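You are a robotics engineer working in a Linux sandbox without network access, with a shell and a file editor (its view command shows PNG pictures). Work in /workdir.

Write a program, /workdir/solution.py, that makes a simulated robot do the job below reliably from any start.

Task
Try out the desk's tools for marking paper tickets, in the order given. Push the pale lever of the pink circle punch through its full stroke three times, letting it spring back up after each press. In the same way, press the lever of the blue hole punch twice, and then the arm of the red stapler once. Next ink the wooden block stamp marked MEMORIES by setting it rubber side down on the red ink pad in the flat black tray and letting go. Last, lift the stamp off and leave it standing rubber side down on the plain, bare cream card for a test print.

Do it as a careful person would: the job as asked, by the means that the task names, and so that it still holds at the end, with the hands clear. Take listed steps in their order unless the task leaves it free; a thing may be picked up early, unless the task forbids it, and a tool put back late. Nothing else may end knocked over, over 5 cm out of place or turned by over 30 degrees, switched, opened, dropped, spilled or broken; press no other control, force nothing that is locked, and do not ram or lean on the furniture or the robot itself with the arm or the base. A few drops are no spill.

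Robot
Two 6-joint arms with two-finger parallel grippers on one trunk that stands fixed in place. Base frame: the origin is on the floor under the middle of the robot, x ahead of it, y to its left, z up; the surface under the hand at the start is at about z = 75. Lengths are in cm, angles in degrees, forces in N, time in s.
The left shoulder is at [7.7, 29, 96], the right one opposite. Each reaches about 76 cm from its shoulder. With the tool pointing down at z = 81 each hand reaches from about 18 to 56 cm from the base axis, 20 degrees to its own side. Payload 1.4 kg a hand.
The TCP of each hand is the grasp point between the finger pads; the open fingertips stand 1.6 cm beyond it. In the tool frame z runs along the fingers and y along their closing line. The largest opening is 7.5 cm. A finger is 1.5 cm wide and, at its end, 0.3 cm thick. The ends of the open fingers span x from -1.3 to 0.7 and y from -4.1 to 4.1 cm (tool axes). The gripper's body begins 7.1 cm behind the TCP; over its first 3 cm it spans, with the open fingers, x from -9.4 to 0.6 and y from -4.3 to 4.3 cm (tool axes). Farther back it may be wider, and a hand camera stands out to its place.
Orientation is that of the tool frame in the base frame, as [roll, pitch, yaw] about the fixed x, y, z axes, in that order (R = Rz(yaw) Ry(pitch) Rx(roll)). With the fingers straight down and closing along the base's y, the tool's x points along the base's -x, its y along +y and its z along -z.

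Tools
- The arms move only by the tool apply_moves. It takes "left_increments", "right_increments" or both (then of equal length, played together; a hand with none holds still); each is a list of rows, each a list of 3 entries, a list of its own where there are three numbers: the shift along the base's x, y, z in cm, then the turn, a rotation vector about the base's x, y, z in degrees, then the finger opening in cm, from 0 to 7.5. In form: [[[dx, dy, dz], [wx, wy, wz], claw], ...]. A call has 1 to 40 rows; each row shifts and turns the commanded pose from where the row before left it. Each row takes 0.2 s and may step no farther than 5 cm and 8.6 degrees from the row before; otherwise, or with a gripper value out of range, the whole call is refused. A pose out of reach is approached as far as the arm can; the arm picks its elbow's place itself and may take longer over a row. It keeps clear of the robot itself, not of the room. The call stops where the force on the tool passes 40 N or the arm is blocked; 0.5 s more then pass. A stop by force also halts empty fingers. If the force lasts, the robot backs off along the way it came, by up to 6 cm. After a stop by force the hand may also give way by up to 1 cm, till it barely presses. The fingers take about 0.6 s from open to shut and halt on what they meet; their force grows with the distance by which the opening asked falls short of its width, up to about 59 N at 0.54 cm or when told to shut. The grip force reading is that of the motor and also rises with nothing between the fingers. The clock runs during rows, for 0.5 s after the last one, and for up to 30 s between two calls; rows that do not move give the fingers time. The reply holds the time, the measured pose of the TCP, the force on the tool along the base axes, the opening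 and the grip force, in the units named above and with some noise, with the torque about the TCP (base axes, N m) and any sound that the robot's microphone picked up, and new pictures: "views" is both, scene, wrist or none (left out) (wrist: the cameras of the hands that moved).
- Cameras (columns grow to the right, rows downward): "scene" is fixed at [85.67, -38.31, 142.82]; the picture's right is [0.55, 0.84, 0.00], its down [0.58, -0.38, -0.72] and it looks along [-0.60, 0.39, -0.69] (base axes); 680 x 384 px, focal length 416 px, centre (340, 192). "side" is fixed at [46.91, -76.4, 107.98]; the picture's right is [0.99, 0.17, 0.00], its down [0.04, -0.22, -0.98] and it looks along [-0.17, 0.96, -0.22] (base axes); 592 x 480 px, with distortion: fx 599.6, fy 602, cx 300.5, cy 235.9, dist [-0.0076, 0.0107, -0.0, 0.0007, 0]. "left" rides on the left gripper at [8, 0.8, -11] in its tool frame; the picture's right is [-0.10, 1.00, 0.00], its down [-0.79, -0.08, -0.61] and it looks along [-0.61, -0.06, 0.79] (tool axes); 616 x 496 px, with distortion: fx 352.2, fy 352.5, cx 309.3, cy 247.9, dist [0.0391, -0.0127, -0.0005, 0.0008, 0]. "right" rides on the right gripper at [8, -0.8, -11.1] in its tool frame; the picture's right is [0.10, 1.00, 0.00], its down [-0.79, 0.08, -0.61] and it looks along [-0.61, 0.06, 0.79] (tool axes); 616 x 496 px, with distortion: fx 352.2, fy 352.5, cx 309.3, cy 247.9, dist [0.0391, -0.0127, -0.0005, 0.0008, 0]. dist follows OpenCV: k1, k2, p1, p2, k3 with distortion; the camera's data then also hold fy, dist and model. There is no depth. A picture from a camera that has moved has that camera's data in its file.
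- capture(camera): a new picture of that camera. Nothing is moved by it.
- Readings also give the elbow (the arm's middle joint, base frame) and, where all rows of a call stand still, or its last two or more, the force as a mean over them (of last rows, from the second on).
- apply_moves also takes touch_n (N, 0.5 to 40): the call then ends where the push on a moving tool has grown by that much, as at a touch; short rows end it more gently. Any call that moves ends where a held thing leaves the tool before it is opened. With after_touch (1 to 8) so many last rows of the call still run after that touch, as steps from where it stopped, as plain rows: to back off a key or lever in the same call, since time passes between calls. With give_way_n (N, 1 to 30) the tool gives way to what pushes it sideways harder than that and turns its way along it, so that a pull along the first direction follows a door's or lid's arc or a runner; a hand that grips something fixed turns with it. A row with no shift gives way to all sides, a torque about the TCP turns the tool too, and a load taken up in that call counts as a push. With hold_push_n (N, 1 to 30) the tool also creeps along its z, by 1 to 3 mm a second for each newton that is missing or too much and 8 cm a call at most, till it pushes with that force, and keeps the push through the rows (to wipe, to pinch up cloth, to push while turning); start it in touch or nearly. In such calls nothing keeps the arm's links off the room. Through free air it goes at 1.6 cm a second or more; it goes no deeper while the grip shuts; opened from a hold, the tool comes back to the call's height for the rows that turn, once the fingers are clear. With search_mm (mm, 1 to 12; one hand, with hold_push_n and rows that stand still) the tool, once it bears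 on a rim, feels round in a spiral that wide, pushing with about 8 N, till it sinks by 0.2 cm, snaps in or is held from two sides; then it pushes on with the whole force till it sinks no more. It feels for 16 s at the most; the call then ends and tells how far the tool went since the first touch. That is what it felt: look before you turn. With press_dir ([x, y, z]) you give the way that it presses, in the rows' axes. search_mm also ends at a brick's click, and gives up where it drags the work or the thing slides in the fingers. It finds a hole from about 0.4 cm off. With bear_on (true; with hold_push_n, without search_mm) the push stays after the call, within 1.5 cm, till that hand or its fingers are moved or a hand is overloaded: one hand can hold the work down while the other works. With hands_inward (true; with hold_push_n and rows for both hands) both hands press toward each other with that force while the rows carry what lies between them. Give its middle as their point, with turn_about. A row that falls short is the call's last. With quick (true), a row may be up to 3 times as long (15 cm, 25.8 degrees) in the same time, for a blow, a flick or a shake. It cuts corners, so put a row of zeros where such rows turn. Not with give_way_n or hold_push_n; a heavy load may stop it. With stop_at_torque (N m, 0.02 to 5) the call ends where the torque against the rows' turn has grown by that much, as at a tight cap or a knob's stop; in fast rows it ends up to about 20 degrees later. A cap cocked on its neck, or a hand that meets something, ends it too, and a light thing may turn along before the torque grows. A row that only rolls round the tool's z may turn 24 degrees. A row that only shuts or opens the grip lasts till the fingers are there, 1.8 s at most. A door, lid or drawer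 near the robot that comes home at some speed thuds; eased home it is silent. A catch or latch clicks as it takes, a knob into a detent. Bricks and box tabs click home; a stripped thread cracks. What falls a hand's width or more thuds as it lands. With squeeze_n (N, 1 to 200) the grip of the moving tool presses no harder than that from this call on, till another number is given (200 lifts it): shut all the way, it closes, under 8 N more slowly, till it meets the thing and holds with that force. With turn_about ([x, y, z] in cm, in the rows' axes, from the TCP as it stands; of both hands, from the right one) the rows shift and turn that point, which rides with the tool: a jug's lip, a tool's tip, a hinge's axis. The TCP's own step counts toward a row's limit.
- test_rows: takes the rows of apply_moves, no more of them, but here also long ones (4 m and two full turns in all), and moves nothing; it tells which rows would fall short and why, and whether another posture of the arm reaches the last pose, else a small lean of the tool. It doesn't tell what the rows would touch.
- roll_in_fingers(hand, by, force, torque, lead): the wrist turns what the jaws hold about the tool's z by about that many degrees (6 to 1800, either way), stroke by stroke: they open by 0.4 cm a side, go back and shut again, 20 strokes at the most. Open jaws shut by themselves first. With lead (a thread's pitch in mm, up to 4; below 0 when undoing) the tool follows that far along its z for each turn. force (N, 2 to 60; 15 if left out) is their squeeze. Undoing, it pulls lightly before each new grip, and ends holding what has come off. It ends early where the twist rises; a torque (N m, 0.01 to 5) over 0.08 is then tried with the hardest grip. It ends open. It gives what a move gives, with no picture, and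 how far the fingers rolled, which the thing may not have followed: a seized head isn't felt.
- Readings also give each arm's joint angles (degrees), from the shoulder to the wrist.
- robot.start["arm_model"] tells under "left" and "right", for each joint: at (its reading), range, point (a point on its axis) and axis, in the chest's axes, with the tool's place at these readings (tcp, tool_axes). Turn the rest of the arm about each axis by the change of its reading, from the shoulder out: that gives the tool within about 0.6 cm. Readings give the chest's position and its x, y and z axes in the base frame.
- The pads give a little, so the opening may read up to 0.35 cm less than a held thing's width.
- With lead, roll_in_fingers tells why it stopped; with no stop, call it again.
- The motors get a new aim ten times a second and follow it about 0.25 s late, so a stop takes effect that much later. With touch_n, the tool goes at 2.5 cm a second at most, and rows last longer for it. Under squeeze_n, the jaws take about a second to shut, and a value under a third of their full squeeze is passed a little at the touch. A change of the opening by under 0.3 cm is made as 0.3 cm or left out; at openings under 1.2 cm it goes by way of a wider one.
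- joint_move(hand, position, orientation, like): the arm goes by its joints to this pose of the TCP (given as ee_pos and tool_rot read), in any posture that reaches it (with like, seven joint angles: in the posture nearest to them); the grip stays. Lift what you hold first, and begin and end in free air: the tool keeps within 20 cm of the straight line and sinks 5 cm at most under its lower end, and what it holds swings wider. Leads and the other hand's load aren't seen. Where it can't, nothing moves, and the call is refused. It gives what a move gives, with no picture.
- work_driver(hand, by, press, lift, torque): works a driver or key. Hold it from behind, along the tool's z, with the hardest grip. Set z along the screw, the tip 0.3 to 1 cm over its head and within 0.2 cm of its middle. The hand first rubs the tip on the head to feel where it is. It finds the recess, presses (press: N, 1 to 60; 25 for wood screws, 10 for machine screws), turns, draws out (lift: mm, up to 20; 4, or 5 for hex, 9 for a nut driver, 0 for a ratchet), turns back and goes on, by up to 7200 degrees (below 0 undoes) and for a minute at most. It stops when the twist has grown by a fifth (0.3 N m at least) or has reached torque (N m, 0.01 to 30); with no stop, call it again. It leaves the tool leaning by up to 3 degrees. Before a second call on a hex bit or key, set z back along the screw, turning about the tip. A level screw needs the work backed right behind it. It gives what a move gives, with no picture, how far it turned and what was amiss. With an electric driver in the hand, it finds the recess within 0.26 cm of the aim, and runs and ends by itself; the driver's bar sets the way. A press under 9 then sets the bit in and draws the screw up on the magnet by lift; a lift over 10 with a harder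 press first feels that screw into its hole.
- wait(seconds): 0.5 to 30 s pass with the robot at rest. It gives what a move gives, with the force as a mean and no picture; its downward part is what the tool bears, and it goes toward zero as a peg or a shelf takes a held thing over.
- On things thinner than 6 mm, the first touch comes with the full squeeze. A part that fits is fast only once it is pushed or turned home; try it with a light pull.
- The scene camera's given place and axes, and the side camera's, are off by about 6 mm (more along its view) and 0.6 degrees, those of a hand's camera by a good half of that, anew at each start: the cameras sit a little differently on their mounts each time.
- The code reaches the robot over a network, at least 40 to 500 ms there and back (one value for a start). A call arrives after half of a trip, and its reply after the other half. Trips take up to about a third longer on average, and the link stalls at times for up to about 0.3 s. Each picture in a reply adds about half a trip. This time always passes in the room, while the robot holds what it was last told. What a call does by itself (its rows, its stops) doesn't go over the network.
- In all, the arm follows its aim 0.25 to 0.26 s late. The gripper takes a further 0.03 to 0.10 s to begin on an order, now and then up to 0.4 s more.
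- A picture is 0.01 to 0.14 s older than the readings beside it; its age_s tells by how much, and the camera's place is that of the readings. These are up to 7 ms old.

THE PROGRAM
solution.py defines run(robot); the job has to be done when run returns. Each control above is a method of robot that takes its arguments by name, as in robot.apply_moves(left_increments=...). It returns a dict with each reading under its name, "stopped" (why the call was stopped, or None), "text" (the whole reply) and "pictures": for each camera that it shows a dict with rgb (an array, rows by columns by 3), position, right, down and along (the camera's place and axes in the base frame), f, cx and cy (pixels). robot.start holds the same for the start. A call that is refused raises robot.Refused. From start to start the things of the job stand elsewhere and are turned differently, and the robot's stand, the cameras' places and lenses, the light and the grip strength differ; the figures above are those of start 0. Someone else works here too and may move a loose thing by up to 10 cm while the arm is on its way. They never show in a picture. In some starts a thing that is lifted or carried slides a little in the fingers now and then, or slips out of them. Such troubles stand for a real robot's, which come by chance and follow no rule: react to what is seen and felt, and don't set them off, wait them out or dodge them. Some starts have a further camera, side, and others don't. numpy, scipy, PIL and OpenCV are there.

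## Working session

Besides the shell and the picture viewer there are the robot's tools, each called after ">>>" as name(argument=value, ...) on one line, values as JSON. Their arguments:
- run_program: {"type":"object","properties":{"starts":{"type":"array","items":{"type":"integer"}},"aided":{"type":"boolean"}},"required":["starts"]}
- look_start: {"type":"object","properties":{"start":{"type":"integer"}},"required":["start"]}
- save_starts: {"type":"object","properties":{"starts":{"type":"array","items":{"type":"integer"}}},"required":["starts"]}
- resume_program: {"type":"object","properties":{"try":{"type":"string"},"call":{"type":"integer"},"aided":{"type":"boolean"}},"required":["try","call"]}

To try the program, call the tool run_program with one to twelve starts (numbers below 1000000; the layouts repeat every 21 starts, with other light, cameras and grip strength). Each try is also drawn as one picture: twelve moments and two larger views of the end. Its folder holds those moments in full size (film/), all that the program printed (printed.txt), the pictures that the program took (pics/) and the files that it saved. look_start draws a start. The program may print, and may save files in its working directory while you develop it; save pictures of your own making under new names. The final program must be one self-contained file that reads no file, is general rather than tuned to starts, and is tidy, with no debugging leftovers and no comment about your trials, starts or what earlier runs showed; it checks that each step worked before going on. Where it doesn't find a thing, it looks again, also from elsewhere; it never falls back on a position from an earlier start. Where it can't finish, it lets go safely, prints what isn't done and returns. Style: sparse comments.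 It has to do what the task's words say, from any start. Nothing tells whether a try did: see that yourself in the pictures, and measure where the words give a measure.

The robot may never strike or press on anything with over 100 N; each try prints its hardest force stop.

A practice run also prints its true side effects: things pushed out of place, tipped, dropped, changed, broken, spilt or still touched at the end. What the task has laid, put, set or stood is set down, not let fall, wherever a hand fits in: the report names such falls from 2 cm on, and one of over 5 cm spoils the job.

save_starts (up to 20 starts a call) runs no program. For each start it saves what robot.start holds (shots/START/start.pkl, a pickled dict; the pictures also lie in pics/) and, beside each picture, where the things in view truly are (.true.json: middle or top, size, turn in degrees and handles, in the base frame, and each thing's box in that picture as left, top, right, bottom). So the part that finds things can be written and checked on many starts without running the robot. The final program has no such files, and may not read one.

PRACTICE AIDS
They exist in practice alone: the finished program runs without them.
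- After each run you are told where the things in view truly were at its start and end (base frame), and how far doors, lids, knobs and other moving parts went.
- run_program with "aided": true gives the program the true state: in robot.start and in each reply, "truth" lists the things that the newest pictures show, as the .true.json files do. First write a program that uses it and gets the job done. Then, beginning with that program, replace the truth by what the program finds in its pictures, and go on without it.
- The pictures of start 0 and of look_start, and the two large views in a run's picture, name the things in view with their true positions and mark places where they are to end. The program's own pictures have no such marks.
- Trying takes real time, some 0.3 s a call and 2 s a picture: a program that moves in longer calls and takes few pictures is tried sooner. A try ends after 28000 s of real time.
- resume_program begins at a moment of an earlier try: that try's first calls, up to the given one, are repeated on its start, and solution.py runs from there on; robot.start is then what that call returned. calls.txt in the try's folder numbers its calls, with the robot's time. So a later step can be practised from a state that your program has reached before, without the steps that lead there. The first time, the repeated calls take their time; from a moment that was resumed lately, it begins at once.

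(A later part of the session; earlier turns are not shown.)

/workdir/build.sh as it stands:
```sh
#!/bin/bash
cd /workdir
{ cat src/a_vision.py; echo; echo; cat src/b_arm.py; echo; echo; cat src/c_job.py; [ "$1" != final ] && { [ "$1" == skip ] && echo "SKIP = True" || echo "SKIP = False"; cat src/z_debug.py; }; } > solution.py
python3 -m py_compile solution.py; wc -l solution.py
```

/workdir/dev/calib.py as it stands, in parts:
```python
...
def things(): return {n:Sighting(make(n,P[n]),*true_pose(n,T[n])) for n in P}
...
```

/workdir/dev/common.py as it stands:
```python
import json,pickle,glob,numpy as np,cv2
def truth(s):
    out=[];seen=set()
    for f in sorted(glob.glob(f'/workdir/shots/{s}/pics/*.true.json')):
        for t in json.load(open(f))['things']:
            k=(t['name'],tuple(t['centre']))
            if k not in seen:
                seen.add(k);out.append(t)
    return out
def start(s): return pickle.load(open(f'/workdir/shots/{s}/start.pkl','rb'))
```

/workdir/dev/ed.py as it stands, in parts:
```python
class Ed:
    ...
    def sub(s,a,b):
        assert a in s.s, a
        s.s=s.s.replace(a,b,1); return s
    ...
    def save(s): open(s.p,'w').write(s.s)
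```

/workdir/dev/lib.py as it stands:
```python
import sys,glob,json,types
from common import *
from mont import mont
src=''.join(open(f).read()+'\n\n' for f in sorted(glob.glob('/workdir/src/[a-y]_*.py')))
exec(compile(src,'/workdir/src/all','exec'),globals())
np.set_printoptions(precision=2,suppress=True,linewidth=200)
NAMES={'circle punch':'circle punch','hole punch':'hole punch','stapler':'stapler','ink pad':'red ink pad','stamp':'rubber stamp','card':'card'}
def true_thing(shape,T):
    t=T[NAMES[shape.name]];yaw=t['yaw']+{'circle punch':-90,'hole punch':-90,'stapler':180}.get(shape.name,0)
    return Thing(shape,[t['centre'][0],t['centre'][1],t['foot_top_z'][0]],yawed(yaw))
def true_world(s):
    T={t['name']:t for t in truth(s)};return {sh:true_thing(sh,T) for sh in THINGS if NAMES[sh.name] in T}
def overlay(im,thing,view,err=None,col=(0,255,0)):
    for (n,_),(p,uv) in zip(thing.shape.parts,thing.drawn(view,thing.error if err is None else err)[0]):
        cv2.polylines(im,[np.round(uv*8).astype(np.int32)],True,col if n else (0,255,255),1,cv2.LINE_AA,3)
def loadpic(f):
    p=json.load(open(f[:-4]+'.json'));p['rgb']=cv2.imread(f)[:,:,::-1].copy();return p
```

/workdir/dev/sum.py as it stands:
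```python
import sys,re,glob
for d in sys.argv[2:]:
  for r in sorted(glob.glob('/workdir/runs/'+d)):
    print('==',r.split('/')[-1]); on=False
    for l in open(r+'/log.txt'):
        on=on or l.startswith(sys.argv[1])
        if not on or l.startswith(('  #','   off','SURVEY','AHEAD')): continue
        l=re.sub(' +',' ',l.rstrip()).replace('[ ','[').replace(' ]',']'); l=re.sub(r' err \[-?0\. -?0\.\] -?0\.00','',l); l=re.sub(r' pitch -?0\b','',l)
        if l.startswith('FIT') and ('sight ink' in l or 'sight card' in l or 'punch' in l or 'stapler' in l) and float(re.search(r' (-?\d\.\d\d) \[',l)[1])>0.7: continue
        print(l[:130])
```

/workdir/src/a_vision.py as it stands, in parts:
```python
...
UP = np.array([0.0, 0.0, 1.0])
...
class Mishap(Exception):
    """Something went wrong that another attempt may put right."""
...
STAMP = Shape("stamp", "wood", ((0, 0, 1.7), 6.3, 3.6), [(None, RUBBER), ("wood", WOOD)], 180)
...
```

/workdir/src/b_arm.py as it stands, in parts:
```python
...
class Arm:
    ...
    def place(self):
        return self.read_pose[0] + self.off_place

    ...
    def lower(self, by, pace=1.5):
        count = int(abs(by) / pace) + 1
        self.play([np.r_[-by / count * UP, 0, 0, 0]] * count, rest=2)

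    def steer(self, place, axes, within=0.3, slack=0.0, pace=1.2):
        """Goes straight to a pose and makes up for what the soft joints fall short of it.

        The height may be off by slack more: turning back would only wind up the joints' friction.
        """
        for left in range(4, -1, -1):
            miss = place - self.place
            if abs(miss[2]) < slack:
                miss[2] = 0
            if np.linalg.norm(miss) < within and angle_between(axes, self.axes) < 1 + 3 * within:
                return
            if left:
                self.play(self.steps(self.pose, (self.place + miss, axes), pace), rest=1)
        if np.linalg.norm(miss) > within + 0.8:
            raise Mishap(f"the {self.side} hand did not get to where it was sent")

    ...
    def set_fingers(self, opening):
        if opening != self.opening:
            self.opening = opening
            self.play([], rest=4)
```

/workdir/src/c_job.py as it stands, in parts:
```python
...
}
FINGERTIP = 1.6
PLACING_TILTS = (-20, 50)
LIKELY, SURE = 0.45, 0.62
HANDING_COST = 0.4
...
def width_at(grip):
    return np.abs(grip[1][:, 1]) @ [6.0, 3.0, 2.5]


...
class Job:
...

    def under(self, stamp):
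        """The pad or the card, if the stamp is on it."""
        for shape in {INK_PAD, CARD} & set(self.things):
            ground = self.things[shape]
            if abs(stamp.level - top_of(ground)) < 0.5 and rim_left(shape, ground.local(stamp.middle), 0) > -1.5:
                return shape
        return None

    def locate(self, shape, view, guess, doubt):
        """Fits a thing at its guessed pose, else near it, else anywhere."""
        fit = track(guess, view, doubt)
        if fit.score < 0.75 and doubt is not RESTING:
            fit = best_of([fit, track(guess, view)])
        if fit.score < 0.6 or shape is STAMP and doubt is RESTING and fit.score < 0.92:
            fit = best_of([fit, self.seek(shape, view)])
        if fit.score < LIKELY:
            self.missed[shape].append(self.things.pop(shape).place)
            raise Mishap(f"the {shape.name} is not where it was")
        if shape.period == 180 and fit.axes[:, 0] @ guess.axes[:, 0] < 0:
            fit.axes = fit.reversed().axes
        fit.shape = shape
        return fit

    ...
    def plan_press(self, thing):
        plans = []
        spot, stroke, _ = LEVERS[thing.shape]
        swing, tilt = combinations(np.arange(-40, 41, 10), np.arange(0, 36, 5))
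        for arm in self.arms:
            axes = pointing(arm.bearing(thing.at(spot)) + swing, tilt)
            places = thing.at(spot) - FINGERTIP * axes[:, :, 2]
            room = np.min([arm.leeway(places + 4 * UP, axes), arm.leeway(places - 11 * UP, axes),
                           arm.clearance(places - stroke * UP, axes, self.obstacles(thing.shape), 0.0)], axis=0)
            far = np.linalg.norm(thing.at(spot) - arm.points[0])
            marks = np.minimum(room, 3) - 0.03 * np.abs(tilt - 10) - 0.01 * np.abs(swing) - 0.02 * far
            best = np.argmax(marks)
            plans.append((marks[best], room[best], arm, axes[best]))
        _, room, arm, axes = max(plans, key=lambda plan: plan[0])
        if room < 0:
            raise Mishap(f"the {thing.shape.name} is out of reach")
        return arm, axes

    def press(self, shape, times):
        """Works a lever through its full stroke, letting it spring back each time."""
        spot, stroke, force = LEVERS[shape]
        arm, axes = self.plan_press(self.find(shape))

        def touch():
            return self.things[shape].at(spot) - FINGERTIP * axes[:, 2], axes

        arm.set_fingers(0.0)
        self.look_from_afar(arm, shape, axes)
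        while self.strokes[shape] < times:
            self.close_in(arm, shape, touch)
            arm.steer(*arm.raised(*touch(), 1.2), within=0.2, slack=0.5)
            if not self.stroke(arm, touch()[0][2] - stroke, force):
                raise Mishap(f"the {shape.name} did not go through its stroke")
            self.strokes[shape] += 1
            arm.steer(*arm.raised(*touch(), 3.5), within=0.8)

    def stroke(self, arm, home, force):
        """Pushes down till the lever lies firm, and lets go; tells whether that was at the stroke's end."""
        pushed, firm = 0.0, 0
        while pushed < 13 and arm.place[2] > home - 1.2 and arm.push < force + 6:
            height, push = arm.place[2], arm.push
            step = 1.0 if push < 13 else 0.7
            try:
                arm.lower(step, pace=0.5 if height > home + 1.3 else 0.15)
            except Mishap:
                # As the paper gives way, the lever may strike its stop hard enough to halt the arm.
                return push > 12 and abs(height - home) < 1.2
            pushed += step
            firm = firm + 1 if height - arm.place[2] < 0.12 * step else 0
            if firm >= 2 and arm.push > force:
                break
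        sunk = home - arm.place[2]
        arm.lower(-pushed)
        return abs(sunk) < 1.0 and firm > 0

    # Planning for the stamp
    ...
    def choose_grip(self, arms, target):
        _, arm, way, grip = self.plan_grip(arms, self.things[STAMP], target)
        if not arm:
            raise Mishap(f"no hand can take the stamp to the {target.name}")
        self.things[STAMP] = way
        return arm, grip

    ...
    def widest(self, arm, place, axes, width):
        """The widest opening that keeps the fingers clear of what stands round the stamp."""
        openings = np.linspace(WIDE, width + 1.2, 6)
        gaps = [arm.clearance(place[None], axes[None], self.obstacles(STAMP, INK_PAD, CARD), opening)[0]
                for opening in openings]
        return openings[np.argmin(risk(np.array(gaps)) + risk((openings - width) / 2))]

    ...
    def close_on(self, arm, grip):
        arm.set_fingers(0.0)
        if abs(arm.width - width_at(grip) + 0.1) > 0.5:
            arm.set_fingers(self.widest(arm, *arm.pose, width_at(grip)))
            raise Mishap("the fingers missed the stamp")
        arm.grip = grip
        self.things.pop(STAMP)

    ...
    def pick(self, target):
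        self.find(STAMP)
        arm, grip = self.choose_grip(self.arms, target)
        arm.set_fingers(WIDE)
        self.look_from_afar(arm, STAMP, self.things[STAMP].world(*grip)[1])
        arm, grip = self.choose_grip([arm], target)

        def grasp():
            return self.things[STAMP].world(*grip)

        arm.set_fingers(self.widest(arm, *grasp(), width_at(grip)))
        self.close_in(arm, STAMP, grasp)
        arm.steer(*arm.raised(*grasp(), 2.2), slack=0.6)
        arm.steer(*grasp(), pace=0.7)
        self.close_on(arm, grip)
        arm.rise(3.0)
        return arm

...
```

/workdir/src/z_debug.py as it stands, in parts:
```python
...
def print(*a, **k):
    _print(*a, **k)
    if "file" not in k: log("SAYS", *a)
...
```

```bash
cd /workdir; python3 - <<'EOF'
import cv2,glob,numpy as np
rows=[]
for r in ('010_start15','026_start1023'):
    fs=sorted(glob.glob('runs/%s/film/*.png'%r));fs=[fs[k] for k in (0,3,4,5,6,11)];print(fs)
    rows.append(np.hstack([cv2.resize(cv2.imread(f)[190:330,220:360],None,fx=1.5,fy=1.5,interpolation=cv2.INTER_CUBIC) for f in fs]))
cv2.imwrite('view/m.png',np.vstack(rows))
EOF
sed -n '/PRESS hole/,/STROKE/p' runs/026_start1023/log.txt | sed 's/stops so far.*40 N//' | cut -c1-140 | head -12; python3 - <<'EOF'
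import sys; sys.path.insert(0,'/workdir/dev')
from common import *
for t in truth(15):
    if 'strip' in t['name'] or 'punch' in t['name']: print({k:v for k,v in t.items() if k not in('box',)})
EOF
```

```text
['runs/010_start15/film/00_0s.png', 'runs/010_start15/film/03_63s.png', 'runs/010_start15/film/04_86s.png', 'runs/010_start15/film/05_111s.png', 'runs/010_start15/film/06_131s.png', 'runs/010_start15/film/11_355s.png']
['runs/026_start1023/film/00_0s.png', 'runs/026_start1023/film/03_68s.png', 'runs/026_start1023/film/04_94s.png', 'runs/026_start1023/film/05_119s.png', 'runs/026_start1023/film/06_140s.png', 'runs/026_start1023/film/11_410s.png']
PRESS hole punch right head 4 tilt 10
  #59 t118 travel<look_from_afar<press r 14 [  2.48 -16.29   1.75] p [47.99, -26.62, 89.12] F [4.8, 0.3, -0.2] w 0.0 
  #61 t0 capture<view<view_past_load right   p None F None w None 
FIT 5 sight hole punch 0.93 [ 49.2  -27.12  75.  ] yaw -178 pitch -0 err [1.83 0.93] -0.04
   off [-0.01 -0.01 -0.05] [-1.52  0.41  0.02] change 0.26246113155271505
  #62 t122 travel<close_in<press r 5 [-2.75 -0.66  0.  ] p [45.22, -27.17, 89.16] F [7.0, 1.1, -0.3] w 0.0 
  #63 t123 steer<travel<close_in r 3 [ 0.01 -0.11 -1.83] p [45.42, -27.26, 87.94] F [2.1, 0.4, 1.3] w 0.0 
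  #65 t0 capture<view<view_past_load right   p None F None w None 
FIT 6 sight hole punch 0.95 [ 49.12 -26.97  75.  ] yaw -177 pitch -0 err [-0.07  0.2 ] 0.12
   off [-0.01 -0.01  0.07] [-1.6   0.61  0.02] change 0.16969321878904509
  #66 t126 steer<press r 4 [-0.26  0.09 -3.02] p [45.18, -27.33, 85.19] F [-0.9, 0.5, 0.2] w 0.0 
  #67 t128 lower<lower<stroke r 5 [ 0.  0. -1.] p [45.21, -27.29, 84.28] F [0.22, -0.44, 2.62] w 0.0 
{'name': 'punch lever', 'centre': [49.5, -10.0, 80.8], 'moves': 'turns', 'axis': [0.0, -1.0, 0.0], 'pivot': [54.0, -10.0, 79.6], 'now': -14.0, 'shut_open': [-14.0, 0.0]}
{'name': 'hole punch lever', 'centre': [48.0, -27.0, 80.8], 'handles': [[45.3, -27.0, 82.2]], 'moves': 'turns', 'axis': [0.0, -1.0, 0.0], 'pivot': [51.9, -27.0, 78.4], 'now': -0.0, 'shut_open': [0.0, 16.0]}
{'name': 'hole punch', 'centre': [49.0, -27.0, 76.9], 'size': [11.5, 10.5, 3.8], 'yaw': -90.0, 'tilt': 0, 'foot_top_z': [75.0, 78.8]}
{'name': 'punch ram', 'centre': [49.0, -10.0, 78.8], 'moves': 'slides', 'axis': [0.0, 0.0, 1.0], 'now': 1.22, 'shut_open': [-0.1, 1.4]}
{'name': 'card strip', 'centre': [46.2, -12.0, 76.2], 'size': [4.5, 10.0, 0.0], 'yaw': -90.0, 'tilt': 0, 'foot_top_z': [76.2, 76.2]}
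{'name': 'circle punch', 'centre': [47.9, -10.0, 77.5], 'size': [8.4, 14.7, 5.0], 'yaw': -90.0, 'tilt': 0, 'foot_top_z': [75.0, 80.0]}
{'name': 'card strip', 'centre': [63.0, -41.5, 75.0], 'size': [4.5, 10.0, 0.0], 'yaw': -93.0, 'tilt': 0, 'foot_top_z': [75.0, 75.0]}
```

View /workdir/view/m.png

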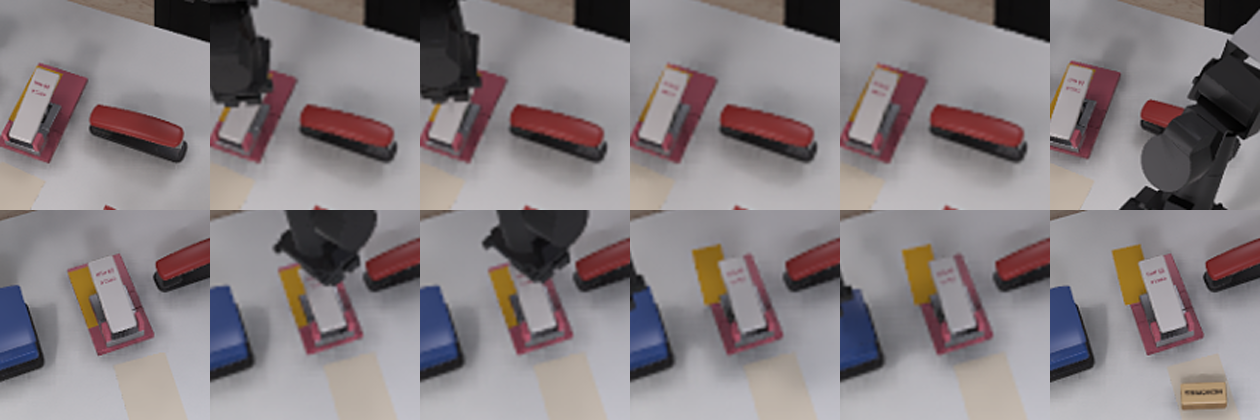

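```bash
cd /workdir/dev; cat truecam.py; cat fitlib.py; cat t_stamp.py | head -40; cat ed.py
```

```text
import numpy as np,cv2,json
from scipy.spatial.transform import Rotation as Rot
from scipy.optimize import least_squares
def KD(p):
    K=np.array([[p['f'],0,p['cx']],[0,p.get('fy',p['f']),p['cy']],[0,0,1.]]);return K,np.array(p.get('dist',np.zeros(5)),float)
def pose(p):
    R=np.array([p['right'],p['down'],p['along']],float).T
    u,_,v=np.linalg.svd(R);return u@v,np.array(p['position'],float)
def proj(P,R,c,K,D):
    X=(P-c)@R;x=X[:,:2]/X[:,2:];r2=(x**2).sum(1,keepdims=True)
    x=x*(1+D[0]*r2+D[1]*r2**2)+np.c_[2*D[2]*x[:,0]*x[:,1]+D[3]*(r2[:,0]+2*x[:,0]**2),D[2]*(r2[:,0]+2*x[:,1]**2)+2*D[3]*x[:,0]*x[:,1]]
    return x*[K[0,0],K[1,1]]+K[:2,2]
def corners(t):
    s=np.array(t['size'])/2;g=np.array([[a,b,c] for a in(-1,1) for b in(-1,1) for c in (-1,1)])*s
    return Rot.from_euler('z',t['yaw'],degrees=True).apply(g)+t['centre']
def fit(p,things,W,H,names=('card','card strip','red ink pad','rubber stamp','self-adhesive button','hole punch','stapler','circle punch'),verbose=False):
    K,D=KD(p);R0,c0=pose(p)
    T=[t for t in things if t['name'] in names and 'box' in t and t.get('tilt',0)<3]
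    C=[corners(t) for t in T]
    def f(x,raw=False):
        R=Rot.from_rotvec(x[:3]).as_matrix()@R0;c=c0+x[3:];o=[]
        for t,P in zip(T,C):
            u=proj(P,R,c,K,D);b=np.array(t['box'],float)
            r=np.r_[u.min(0),u.max(0)]-b
            ok=(b[0]>0)&(b[1]>0)&(b[2]<W)&(b[3]<H)
            o.append(r*ok)
        return np.array(o) if raw else np.r_[np.concatenate(o),x[3:]*.2,x[:3]*2]
    r=least_squares(f,np.zeros(6),loss='soft_l1',f_scale=1)
    if verbose:
        for t,e in zip(T,f(r.x,True)): print('   ',t['name'],e.round(1))
    return Rot.from_rotvec(r.x[:3]).as_matrix()@R0,c0+r.x[3:],r.x,f(r.x,True)
import sys; sys.path.insert(0,'/workdir')
exec(open('/workdir/src/a_vision.py').read())
import pickle, glob
def load(f):
    png,free,focal,centre,radial,keep=pickle.load(open(f,'rb'))
    rgb=cv2.imdecode(png,1)
    out=[]
    for k in keep:
        v=View(dict(rgb=rgb,f=focal[0],fy=focal[1],cx=centre[0],cy=centre[1],dist=radial),(k[0],k[1]),k[2]); v.doubt=k[3]
        v.free=np.unpackbits(free)[:rgb.shape[0]*rgb.shape[1]].reshape(rgb.shape[:2])
        out.append((v,)+tuple(k[4:]))
    return out
from fitlib import *
from multiprocessing import Pool
def one(f):
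    try: items=load(f)
    except Exception: return
    st=[k for k in items if k[1]=='stamp']
    if not st or len(st[0])<7: return
    v,name,place,axes,error,guess,tag=st[0]
    doubt,reach=(GRIPPED,1.2) if tag=='hold' else (RESTING,2.0)
    g=Thing(STAMP,guess[0],guess[1]); txt=f[14:-4]+' '+tag; res=[]
    elev=np.degrees(np.arcsin((g.local(v.place)[2]-2.4)/np.linalg.norm(g.local(v.place)-[0,0,2.4])))
    txt+=' el%3.0f'%elev
    for shape in (STAMP,GLARING_STAMP):
        r=refine(Thing(shape,*g.pose),v,doubt,reach); res.append(r)
        d=g.local(r.place-r.error[3:]*0); a=np.degrees(rotvec_of(g.axes.T@r.axes))
        txt+=' | %.2f d[%5.2f %5.2f %5.2f] p%3.0f y%3.0f'%(r.score,*d,a[1],a[2])
    r=max(res,key=lambda r:r.score-np.linalg.norm(r.axes[:,2]-g.axes[:,2]))
    im=v.rgb[:,:,::-1].copy(); c=v.project(r.at([0,0,1.2]),r.error).astype(int)
    for (n,_),(p,uv) in zip(r.shape.parts,r.drawn(v,r.error)[0]):
        if n: cv2.polylines(im,[np.round(uv*8).astype(np.int32)],True,(0,255,0) if r.shape is STAMP else (255,255,0),1,cv2.LINE_AA,3)
    im=cv2.getRectSubPix(im,(150,170),(float(c[0]),float(c[1])-10)); cv2.putText(im,f[23:-4].replace('/fit',' '),(2,12),0,0.45,(0,0,255),1)
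    return txt,im,elev
if __name__=='__main__':
    fs=sorted(f for p in sys.argv[2:] for f in glob.glob('/workdir/runs/%s/fit*.pkl'%p))
    R=[r for r in Pool(2).map(one,fs) if r and r[2]<float(sys.argv[1])]
    for r in R: print(r[0])
    ims=[r[1] for r in R][:40]; ims+= [ims[0]*0]*(-len(ims)%10)
    cv2.imwrite('/workdir/view/z.png',np.vstack([np.hstack(ims[i:i+10]) for i in range(0,len(ims),10)]))
class Ed:
    def __init__(s,p): s.p='/workdir/src/'+p; s.s=open(s.p).read()
    def sub(s,a,b):
        assert a in s.s, a
        s.s=s.s.replace(a,b,1); return s
    def between(s,a,b,new):
        i=s.s.index(a); j=s.s.index(b,i) if b else len(s.s)
        s.s=s.s[:i]+new+s.s[j:]; return s
    def save(s): open(s.p,'w').write(s.s)
```

```bash
cd /workdir/dev; python3 - <<'EOF'
from ed import Ed
Ed('b_arm.py').sub('''    def steer(self, place, axes, within=0.3, slack=0.0, pace=1.2):
        """Goes straight to a pose and makes up for what the soft joints fall short of it.

        The height may be off by slack more: turning back would only wind up the joints' friction.
        """
        for left in range(4, -1, -1):
            miss = place - self.place
            if abs(miss[2]) < slack:
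                miss[2] = 0
''','''    def steer(self, place, axes, within=0.3, slack=0.0, pace=1.2, touch=np.inf):
        """Goes straight to a pose and makes up for what the soft joints fall short of it.

        The height may be off by slack more: turning back would only wind up the joints' friction.
        It ends early where the tool bears down harder than touch.
        """
        for left in range(4, -1, -1):
            miss = place - self.place
            if left < 4 and self.push > touch:
                return
            if abs(miss[2]) < slack:
                miss[2] = 0
''').save()
e=Ed('c_job.py')
e.sub('''        sunk = home - arm.place[2]
        arm.lower(-pushed)
        return abs(sunk) < 1.0 and firm > 0
''','''        sunk, push = home - arm.place[2], arm.push
        arm.lower(-pushed)
        return abs(sunk) < 1.0 and (push > force or firm >= 2)
''')
e.sub('''        arm.set_fingers(0.0)
        if abs(arm.width - width_at(grip) + 0.1) > 0.5:
            arm.set_fingers(self.widest(arm, *arm.pose, width_at(grip)))
            raise Mishap("the fingers missed the stamp")
        arm.grip = grip
''','''        opening = arm.opening
        try:
            arm.set_fingers(0.0)
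            if abs(arm.width - width_at(grip) + 0.1) > 0.5:
                raise Mishap("the fingers missed the stamp")
        except Mishap:
            arm.set_fingers(opening)
            raise
        arm.grip = grip
''')
e.sub('''        arm.steer(*grasp(), pace=0.7)
        self.close_on(arm, grip)
''','''        arm.steer(*grasp(), pace=0.7, touch=TOUCH)
        if arm.push > TOUCH:
            if arm.place[2] > grasp()[0][2] + 1.2:
                raise Mishap("the fingers came down on something")
            arm.steer(arm.place + 0.5 * UP, arm.axes)
        self.close_on(arm, grip)
''')
e.sub('FINGERTIP = 1.6\n','FINGERTIP = 1.6\nTOUCH = 4.8\n')
e.sub('''    def under(self, stamp):''','''    def forget(self, shape):
        """Drops what may have been a false sighting, so that the thing is looked for anew."""
        self.missed[shape].append(self.things.pop(shape).place)

    def under(self, stamp):''')
e.sub('''            self.missed[shape].append(self.things.pop(shape).place)
            raise Mishap(f"the {shape.name} is not where it was")''','''            self.forget(shape)
            raise Mishap(f"the {shape.name} is not where it was")''')
e.sub('''        if room < 0:
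            raise''','''        if room < 0:
            self.forget(thing.shape)
            raise''')
e.sub('''        if not arm:
            raise Mishap(f"no hand''','''        if not arm:
            self.forget(STAMP)
            raise Mishap(f"no hand''')
e.save()
EOF
cd ..; python3 dev/sum.py AHEAD '026_start1008' '026_start1010' '026_start1014' | cut -c1-120
```

```text
== 026_start1008
GRIP 0.2s left [0. 0. 2.17] head -35 tilt 25 w3 direct 0.01 handing inf
FIT 12 sight stamp 0.97 [32.18 9.23 75.] yaw -36 err [-0.13 -0.32] 0.20
GRIP 0.1s left [0. 0. 2.17] head -36 tilt 25 w3 direct 0.01 handing inf
FIT 13 sight stamp 0.50 [33.82 15.96 76.6] yaw 139 err [0.88 -0.24] 1.79
SAYS Trying again: the stamp has been moved.
GRIP 0.1s left [0. 0. 2.25] head -131 tilt -0 w3 direct 0.00 handing inf
FIT 14 sight stamp 0.97 [30.6 18.14 75.] yaw 138 err [0.03 -0.2] 0.24
SAYS Trying again: the stamp has been moved.
GRIP 0.2s left [0. 0. 2.19] head -42 tilt 20 w3 direct 0.00 handing inf
FIT 15 sight stamp 0.97 [30.8 18.05 75.] yaw -41 err [-0.01 -0.22] -0.14
GRIP 0.2s left [0. 0. 2.19] head -41 tilt 20 w3 direct 0.00 handing inf
FIT 16 sight stamp 0.98 [30.76 18.17 75.] yaw -42 err [0.56 0.28] 0.13
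CLOSE left grip [0. 0. 2.19] head 0 tilt 20 F [0.2, -1.2, 3.0] w 2.91
FIT 17 hold stamp 0.89 [30.2 18.48 77.18] yaw -42
 grip [0.03 -0.03 2.34] head 0 tilt 19
FIT 20 hold stamp* 0.88 [46.43 26.83 80.38] yaw 49 pitch -8
 grip [-0.3 -0.05 2.67] head -0 tilt 26
SAYS Trying again: the stamp has slid in the fingers.
FIT 21 hold stamp* 0.87 [46.45 26.81 84.05] yaw 49 pitch -12
 grip [-0.57 -0.05 2.98] head -1 tilt 30
FIT 24 hold stamp* 0.84 [46.77 26.98 80.77] yaw 49 pitch 4
 grip [-0.43 -0.03 2.94] head -0 tilt 25
DOWN miss -0.52 head 49 tilt 25 room [4.27] leeway 9.8
FIT 25 sight stamp 0.98 [46.25 27.26 76.6] yaw 48
GRIP 1.1s right [-0.8 0. 2.1] head 48 tilt 55 w3 direct 0.35 handing inf
FIT 26 sight stamp* 0.88 [45.95 28.38 76.6] yaw 50
GRIP 0.2s right [-1.5 0. 2.1] head 50 tilt 55 w3 direct 0.34 handing 1.49
FIT 27 sight stamp* 0.90 [46.25 28.04 76.6] yaw 50
CLOSE right grip [-1.5 0. 2.1] head 0 tilt 55 F [-0.1, 1.7, 0.9] w 2.91
FIT 28 hold stamp* 0.78 [46.3 27.92 79.87] yaw 50 pitch 4
 grip [-1.52 -0. 1.56] head 0 tilt 50
FIT 31 hold stamp 0.96 [57.6 -10.24 78.54] yaw 83
 grip [-1.52 -0.02 1.51] head 0 tilt 50
DOWN miss 0.25 head 83 tilt 52 room [1.12] leeway 5.8
FIT 32 sight stamp 0.78 [57.84 -10.8 75.] yaw 83
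== 026_start1010
GRIP 0.1s left [0. 0. 2.25] head -20 tilt -0 w3 direct 0.00 handing inf
FIT 10 sight stamp 0.96 [27.12 27.4 75.] yaw -19 err [0.18 -0.63] 0.20
GRIP 0.1s left [0. 0. 2.25] head -19 tilt -0 w3 direct 0.00 handing inf
FIT 11 sight stamp 0.95 [27.09 27.39 75.] yaw -19 err [0.47 0.23] -0.02
CLOSE left grip [0. 0. 2.25] head 0 tilt -0 F [0.9, -0.5, 1.1] w 2.92
FIT 12 hold stamp 0.91 [26.63 27.42 77.48] yaw -19 pitch 1
 grip [-0.05 0.01 2.38] head -0 tilt -2
FIT 15 hold stamp 0.77 [46.49 34.05 80.36] yaw 59 pitch -1
 grip [-0.09 0.02 2.39] head -1 tilt -1
DOWN miss 0.14 head 59 tilt -1 room [8.27] leeway 5.2
FIT 16 sight stamp 0.97 [47.12 33.89 76.6] yaw 58
GRIP 0.5s left [-2.1 0. 2.1] head 58 tilt 55 w3 direct 11.13 handing 0.69
FIT 17 sight stamp 0.97 [47.03 34.57 76.6] yaw 58
GRIP 0.5s left [-2.1 0. 2.1] head 58 tilt 55 w3 direct 5.48 handing 0.69
FIT 18 sight stamp* 0.88 [47.73 34.76 76.6] yaw 58
CLOSE left grip [-2.1 0. 2.1] head 0 tilt 55 F [0.2, -1.0, 2.1] w 2.92
FIT 19 hold stamp 0.91 [47.11 34.94 78.52] yaw 58 pitch -1
 grip [-2.14 0.05 1.98] head -0 tilt 55
MEET 0.7s [31. 9. 79.] -90.00000000000001
FIT 20 hold stamp 0.94 [31. 9.1 79.27] yaw -90
 grip [-1.95 0.07 1.97] head -1 tilt 55
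FIT 21 held stamp 0.93 [31.18 8.55 78.48] yaw -89 pitch 13 err [0.66 -0.07] 0.14
FIT 22 held stamp 0.93 [31.32 8.67 78.48] yaw -89 pitch 13 err [0.03 0.43] 0.01
CLOSE right grip [2.2 0. 2.1] head -180 tilt 63 F [-2.1, -3.4, 0.7] w 2.92
FIT 23 hold stamp 0.95 [31.34 8.93 78.07] yaw -89 pitch 12
 grip [2.35 0.03 2.53] head 180 tilt 63
FIT 26 hold stamp 0.94 [58.31 -17.88 79.17] yaw -105 pitch 13
 grip [2.53 0.03 2.62] head -180 tilt 63
DOWN miss -1.20 head 75 tilt 51 room [1.93] leeway 5.2
FIT 27 sight stamp 0.85 [58.17 -17.88 75.] yaw 75
== 026_start1014
GRIP 0.1s left [0. 0. 2.25] head -56 tilt 0 w3 direct 0.01 handing inf
FIT 11 sight stamp 0.97 [30.59 38.68 75.] yaw -56 err [-0.15 -0.53] 0.57
GRIP 0.1s left [0. 0. 2.25] head -56 tilt -0 w3 direct 0.01 handing inf
FIT 12 sight stamp 0.97 [30.53 38.87 75.] yaw -56 err [0.04 -0.19] -0.06
CLOSE left grip [0. 0. 2.25] head 0 tilt -0 F [1.1, -1.2, 1.2] w 2.91
FIT 13 hold stamp 0.90 [29.92 38.87 77.39] yaw -56 pitch 1
 grip [0.18 0.02 2.33] head -0 tilt -2
FIT 16 hold stamp 0.82 [49.6 43.28 80.49] yaw 92 pitch 1
 grip [0.14 0.06 2.35] head -0 tilt -1
DOWN miss -0.01 head 91 tilt -1 room [8.09] leeway 4.3
FIT 17 sight stamp 0.95 [49.85 43.24 76.6] yaw 91
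GRIP 0.6s left [-2.1 0. 2.1] head 91 tilt 55 w3 direct 2.86 handing 0.73
FIT 18 sight stamp 0.97 [49.7 43.44 76.6] yaw 91
GRIP 0.5s left [-2.1 0. 2.1] head 91 tilt 55 w3 direct 2.81 handing 0.72
FIT 19 sight stamp 0.86 [49.82 43.82 76.6] yaw 91
CLOSE left grip [-2.1 0. 2.1] head 0 tilt 55 F [2.9, -1.2, 1.8] w 2.91
FIT 20 hold stamp 0.93 [49.72 43.84 79.68] yaw 91
 grip [-2.12 0.04 1.97] head -1 tilt 55
MEET 0.9s [31. 3. 79.] -90.00000000000001
FIT 21 hold stamp 0.93 [30.83 2.86 79.52] yaw -91 pitch 1
 grip [-2.08 0.04 1.97] head -0 tilt 55
FIT 22 held stamp 0.93 [30.38 3.99 78.94] yaw -91 pitch 12 err [0.52 -0.] 0.10
FIT 23 held stamp 0.95 [30.48 3.64 78.94] yaw -91 pitch 12 err [0.03 -0.37] -0.72
CLOSE right grip [2.2 0. 2.1] head -180 tilt 61 F [-2.7, -2.9, 0.9] w 2.91
FIT 24 hold stamp 0.94 [30.45 3.84 78.66] yaw -90 pitch 12
 grip [2.36 -0.03 2.3] head 180 tilt 61
FIT 27 hold stamp 0.93 [63.04 -6.23 79.04] yaw -111 pitch 11
 grip [2.62 -0.03 2.3] head 180 tilt 61
DOWN miss -1.18 head 70 tilt 51 room [1.38] leeway 3.8
FIT 28 sight stamp* 0.84 [62.79 -6.35 75.] yaw -107
```

```bash
cd /workdir; ./build.sh; cd dev; OMP_NUM_THREADS=1 timeout 500 python3 mock.py 3 11
```

```text
1432 solution.py
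3 calls 155 strokes [3, 2, 1] lifts 2 off card [1.1 0.  0. ] up 1.00 held [] 
11 calls 155 strokes [3, 2, 1] lifts 2 off card [-0.1  0.   0. ] up 1.00 held [] 
```

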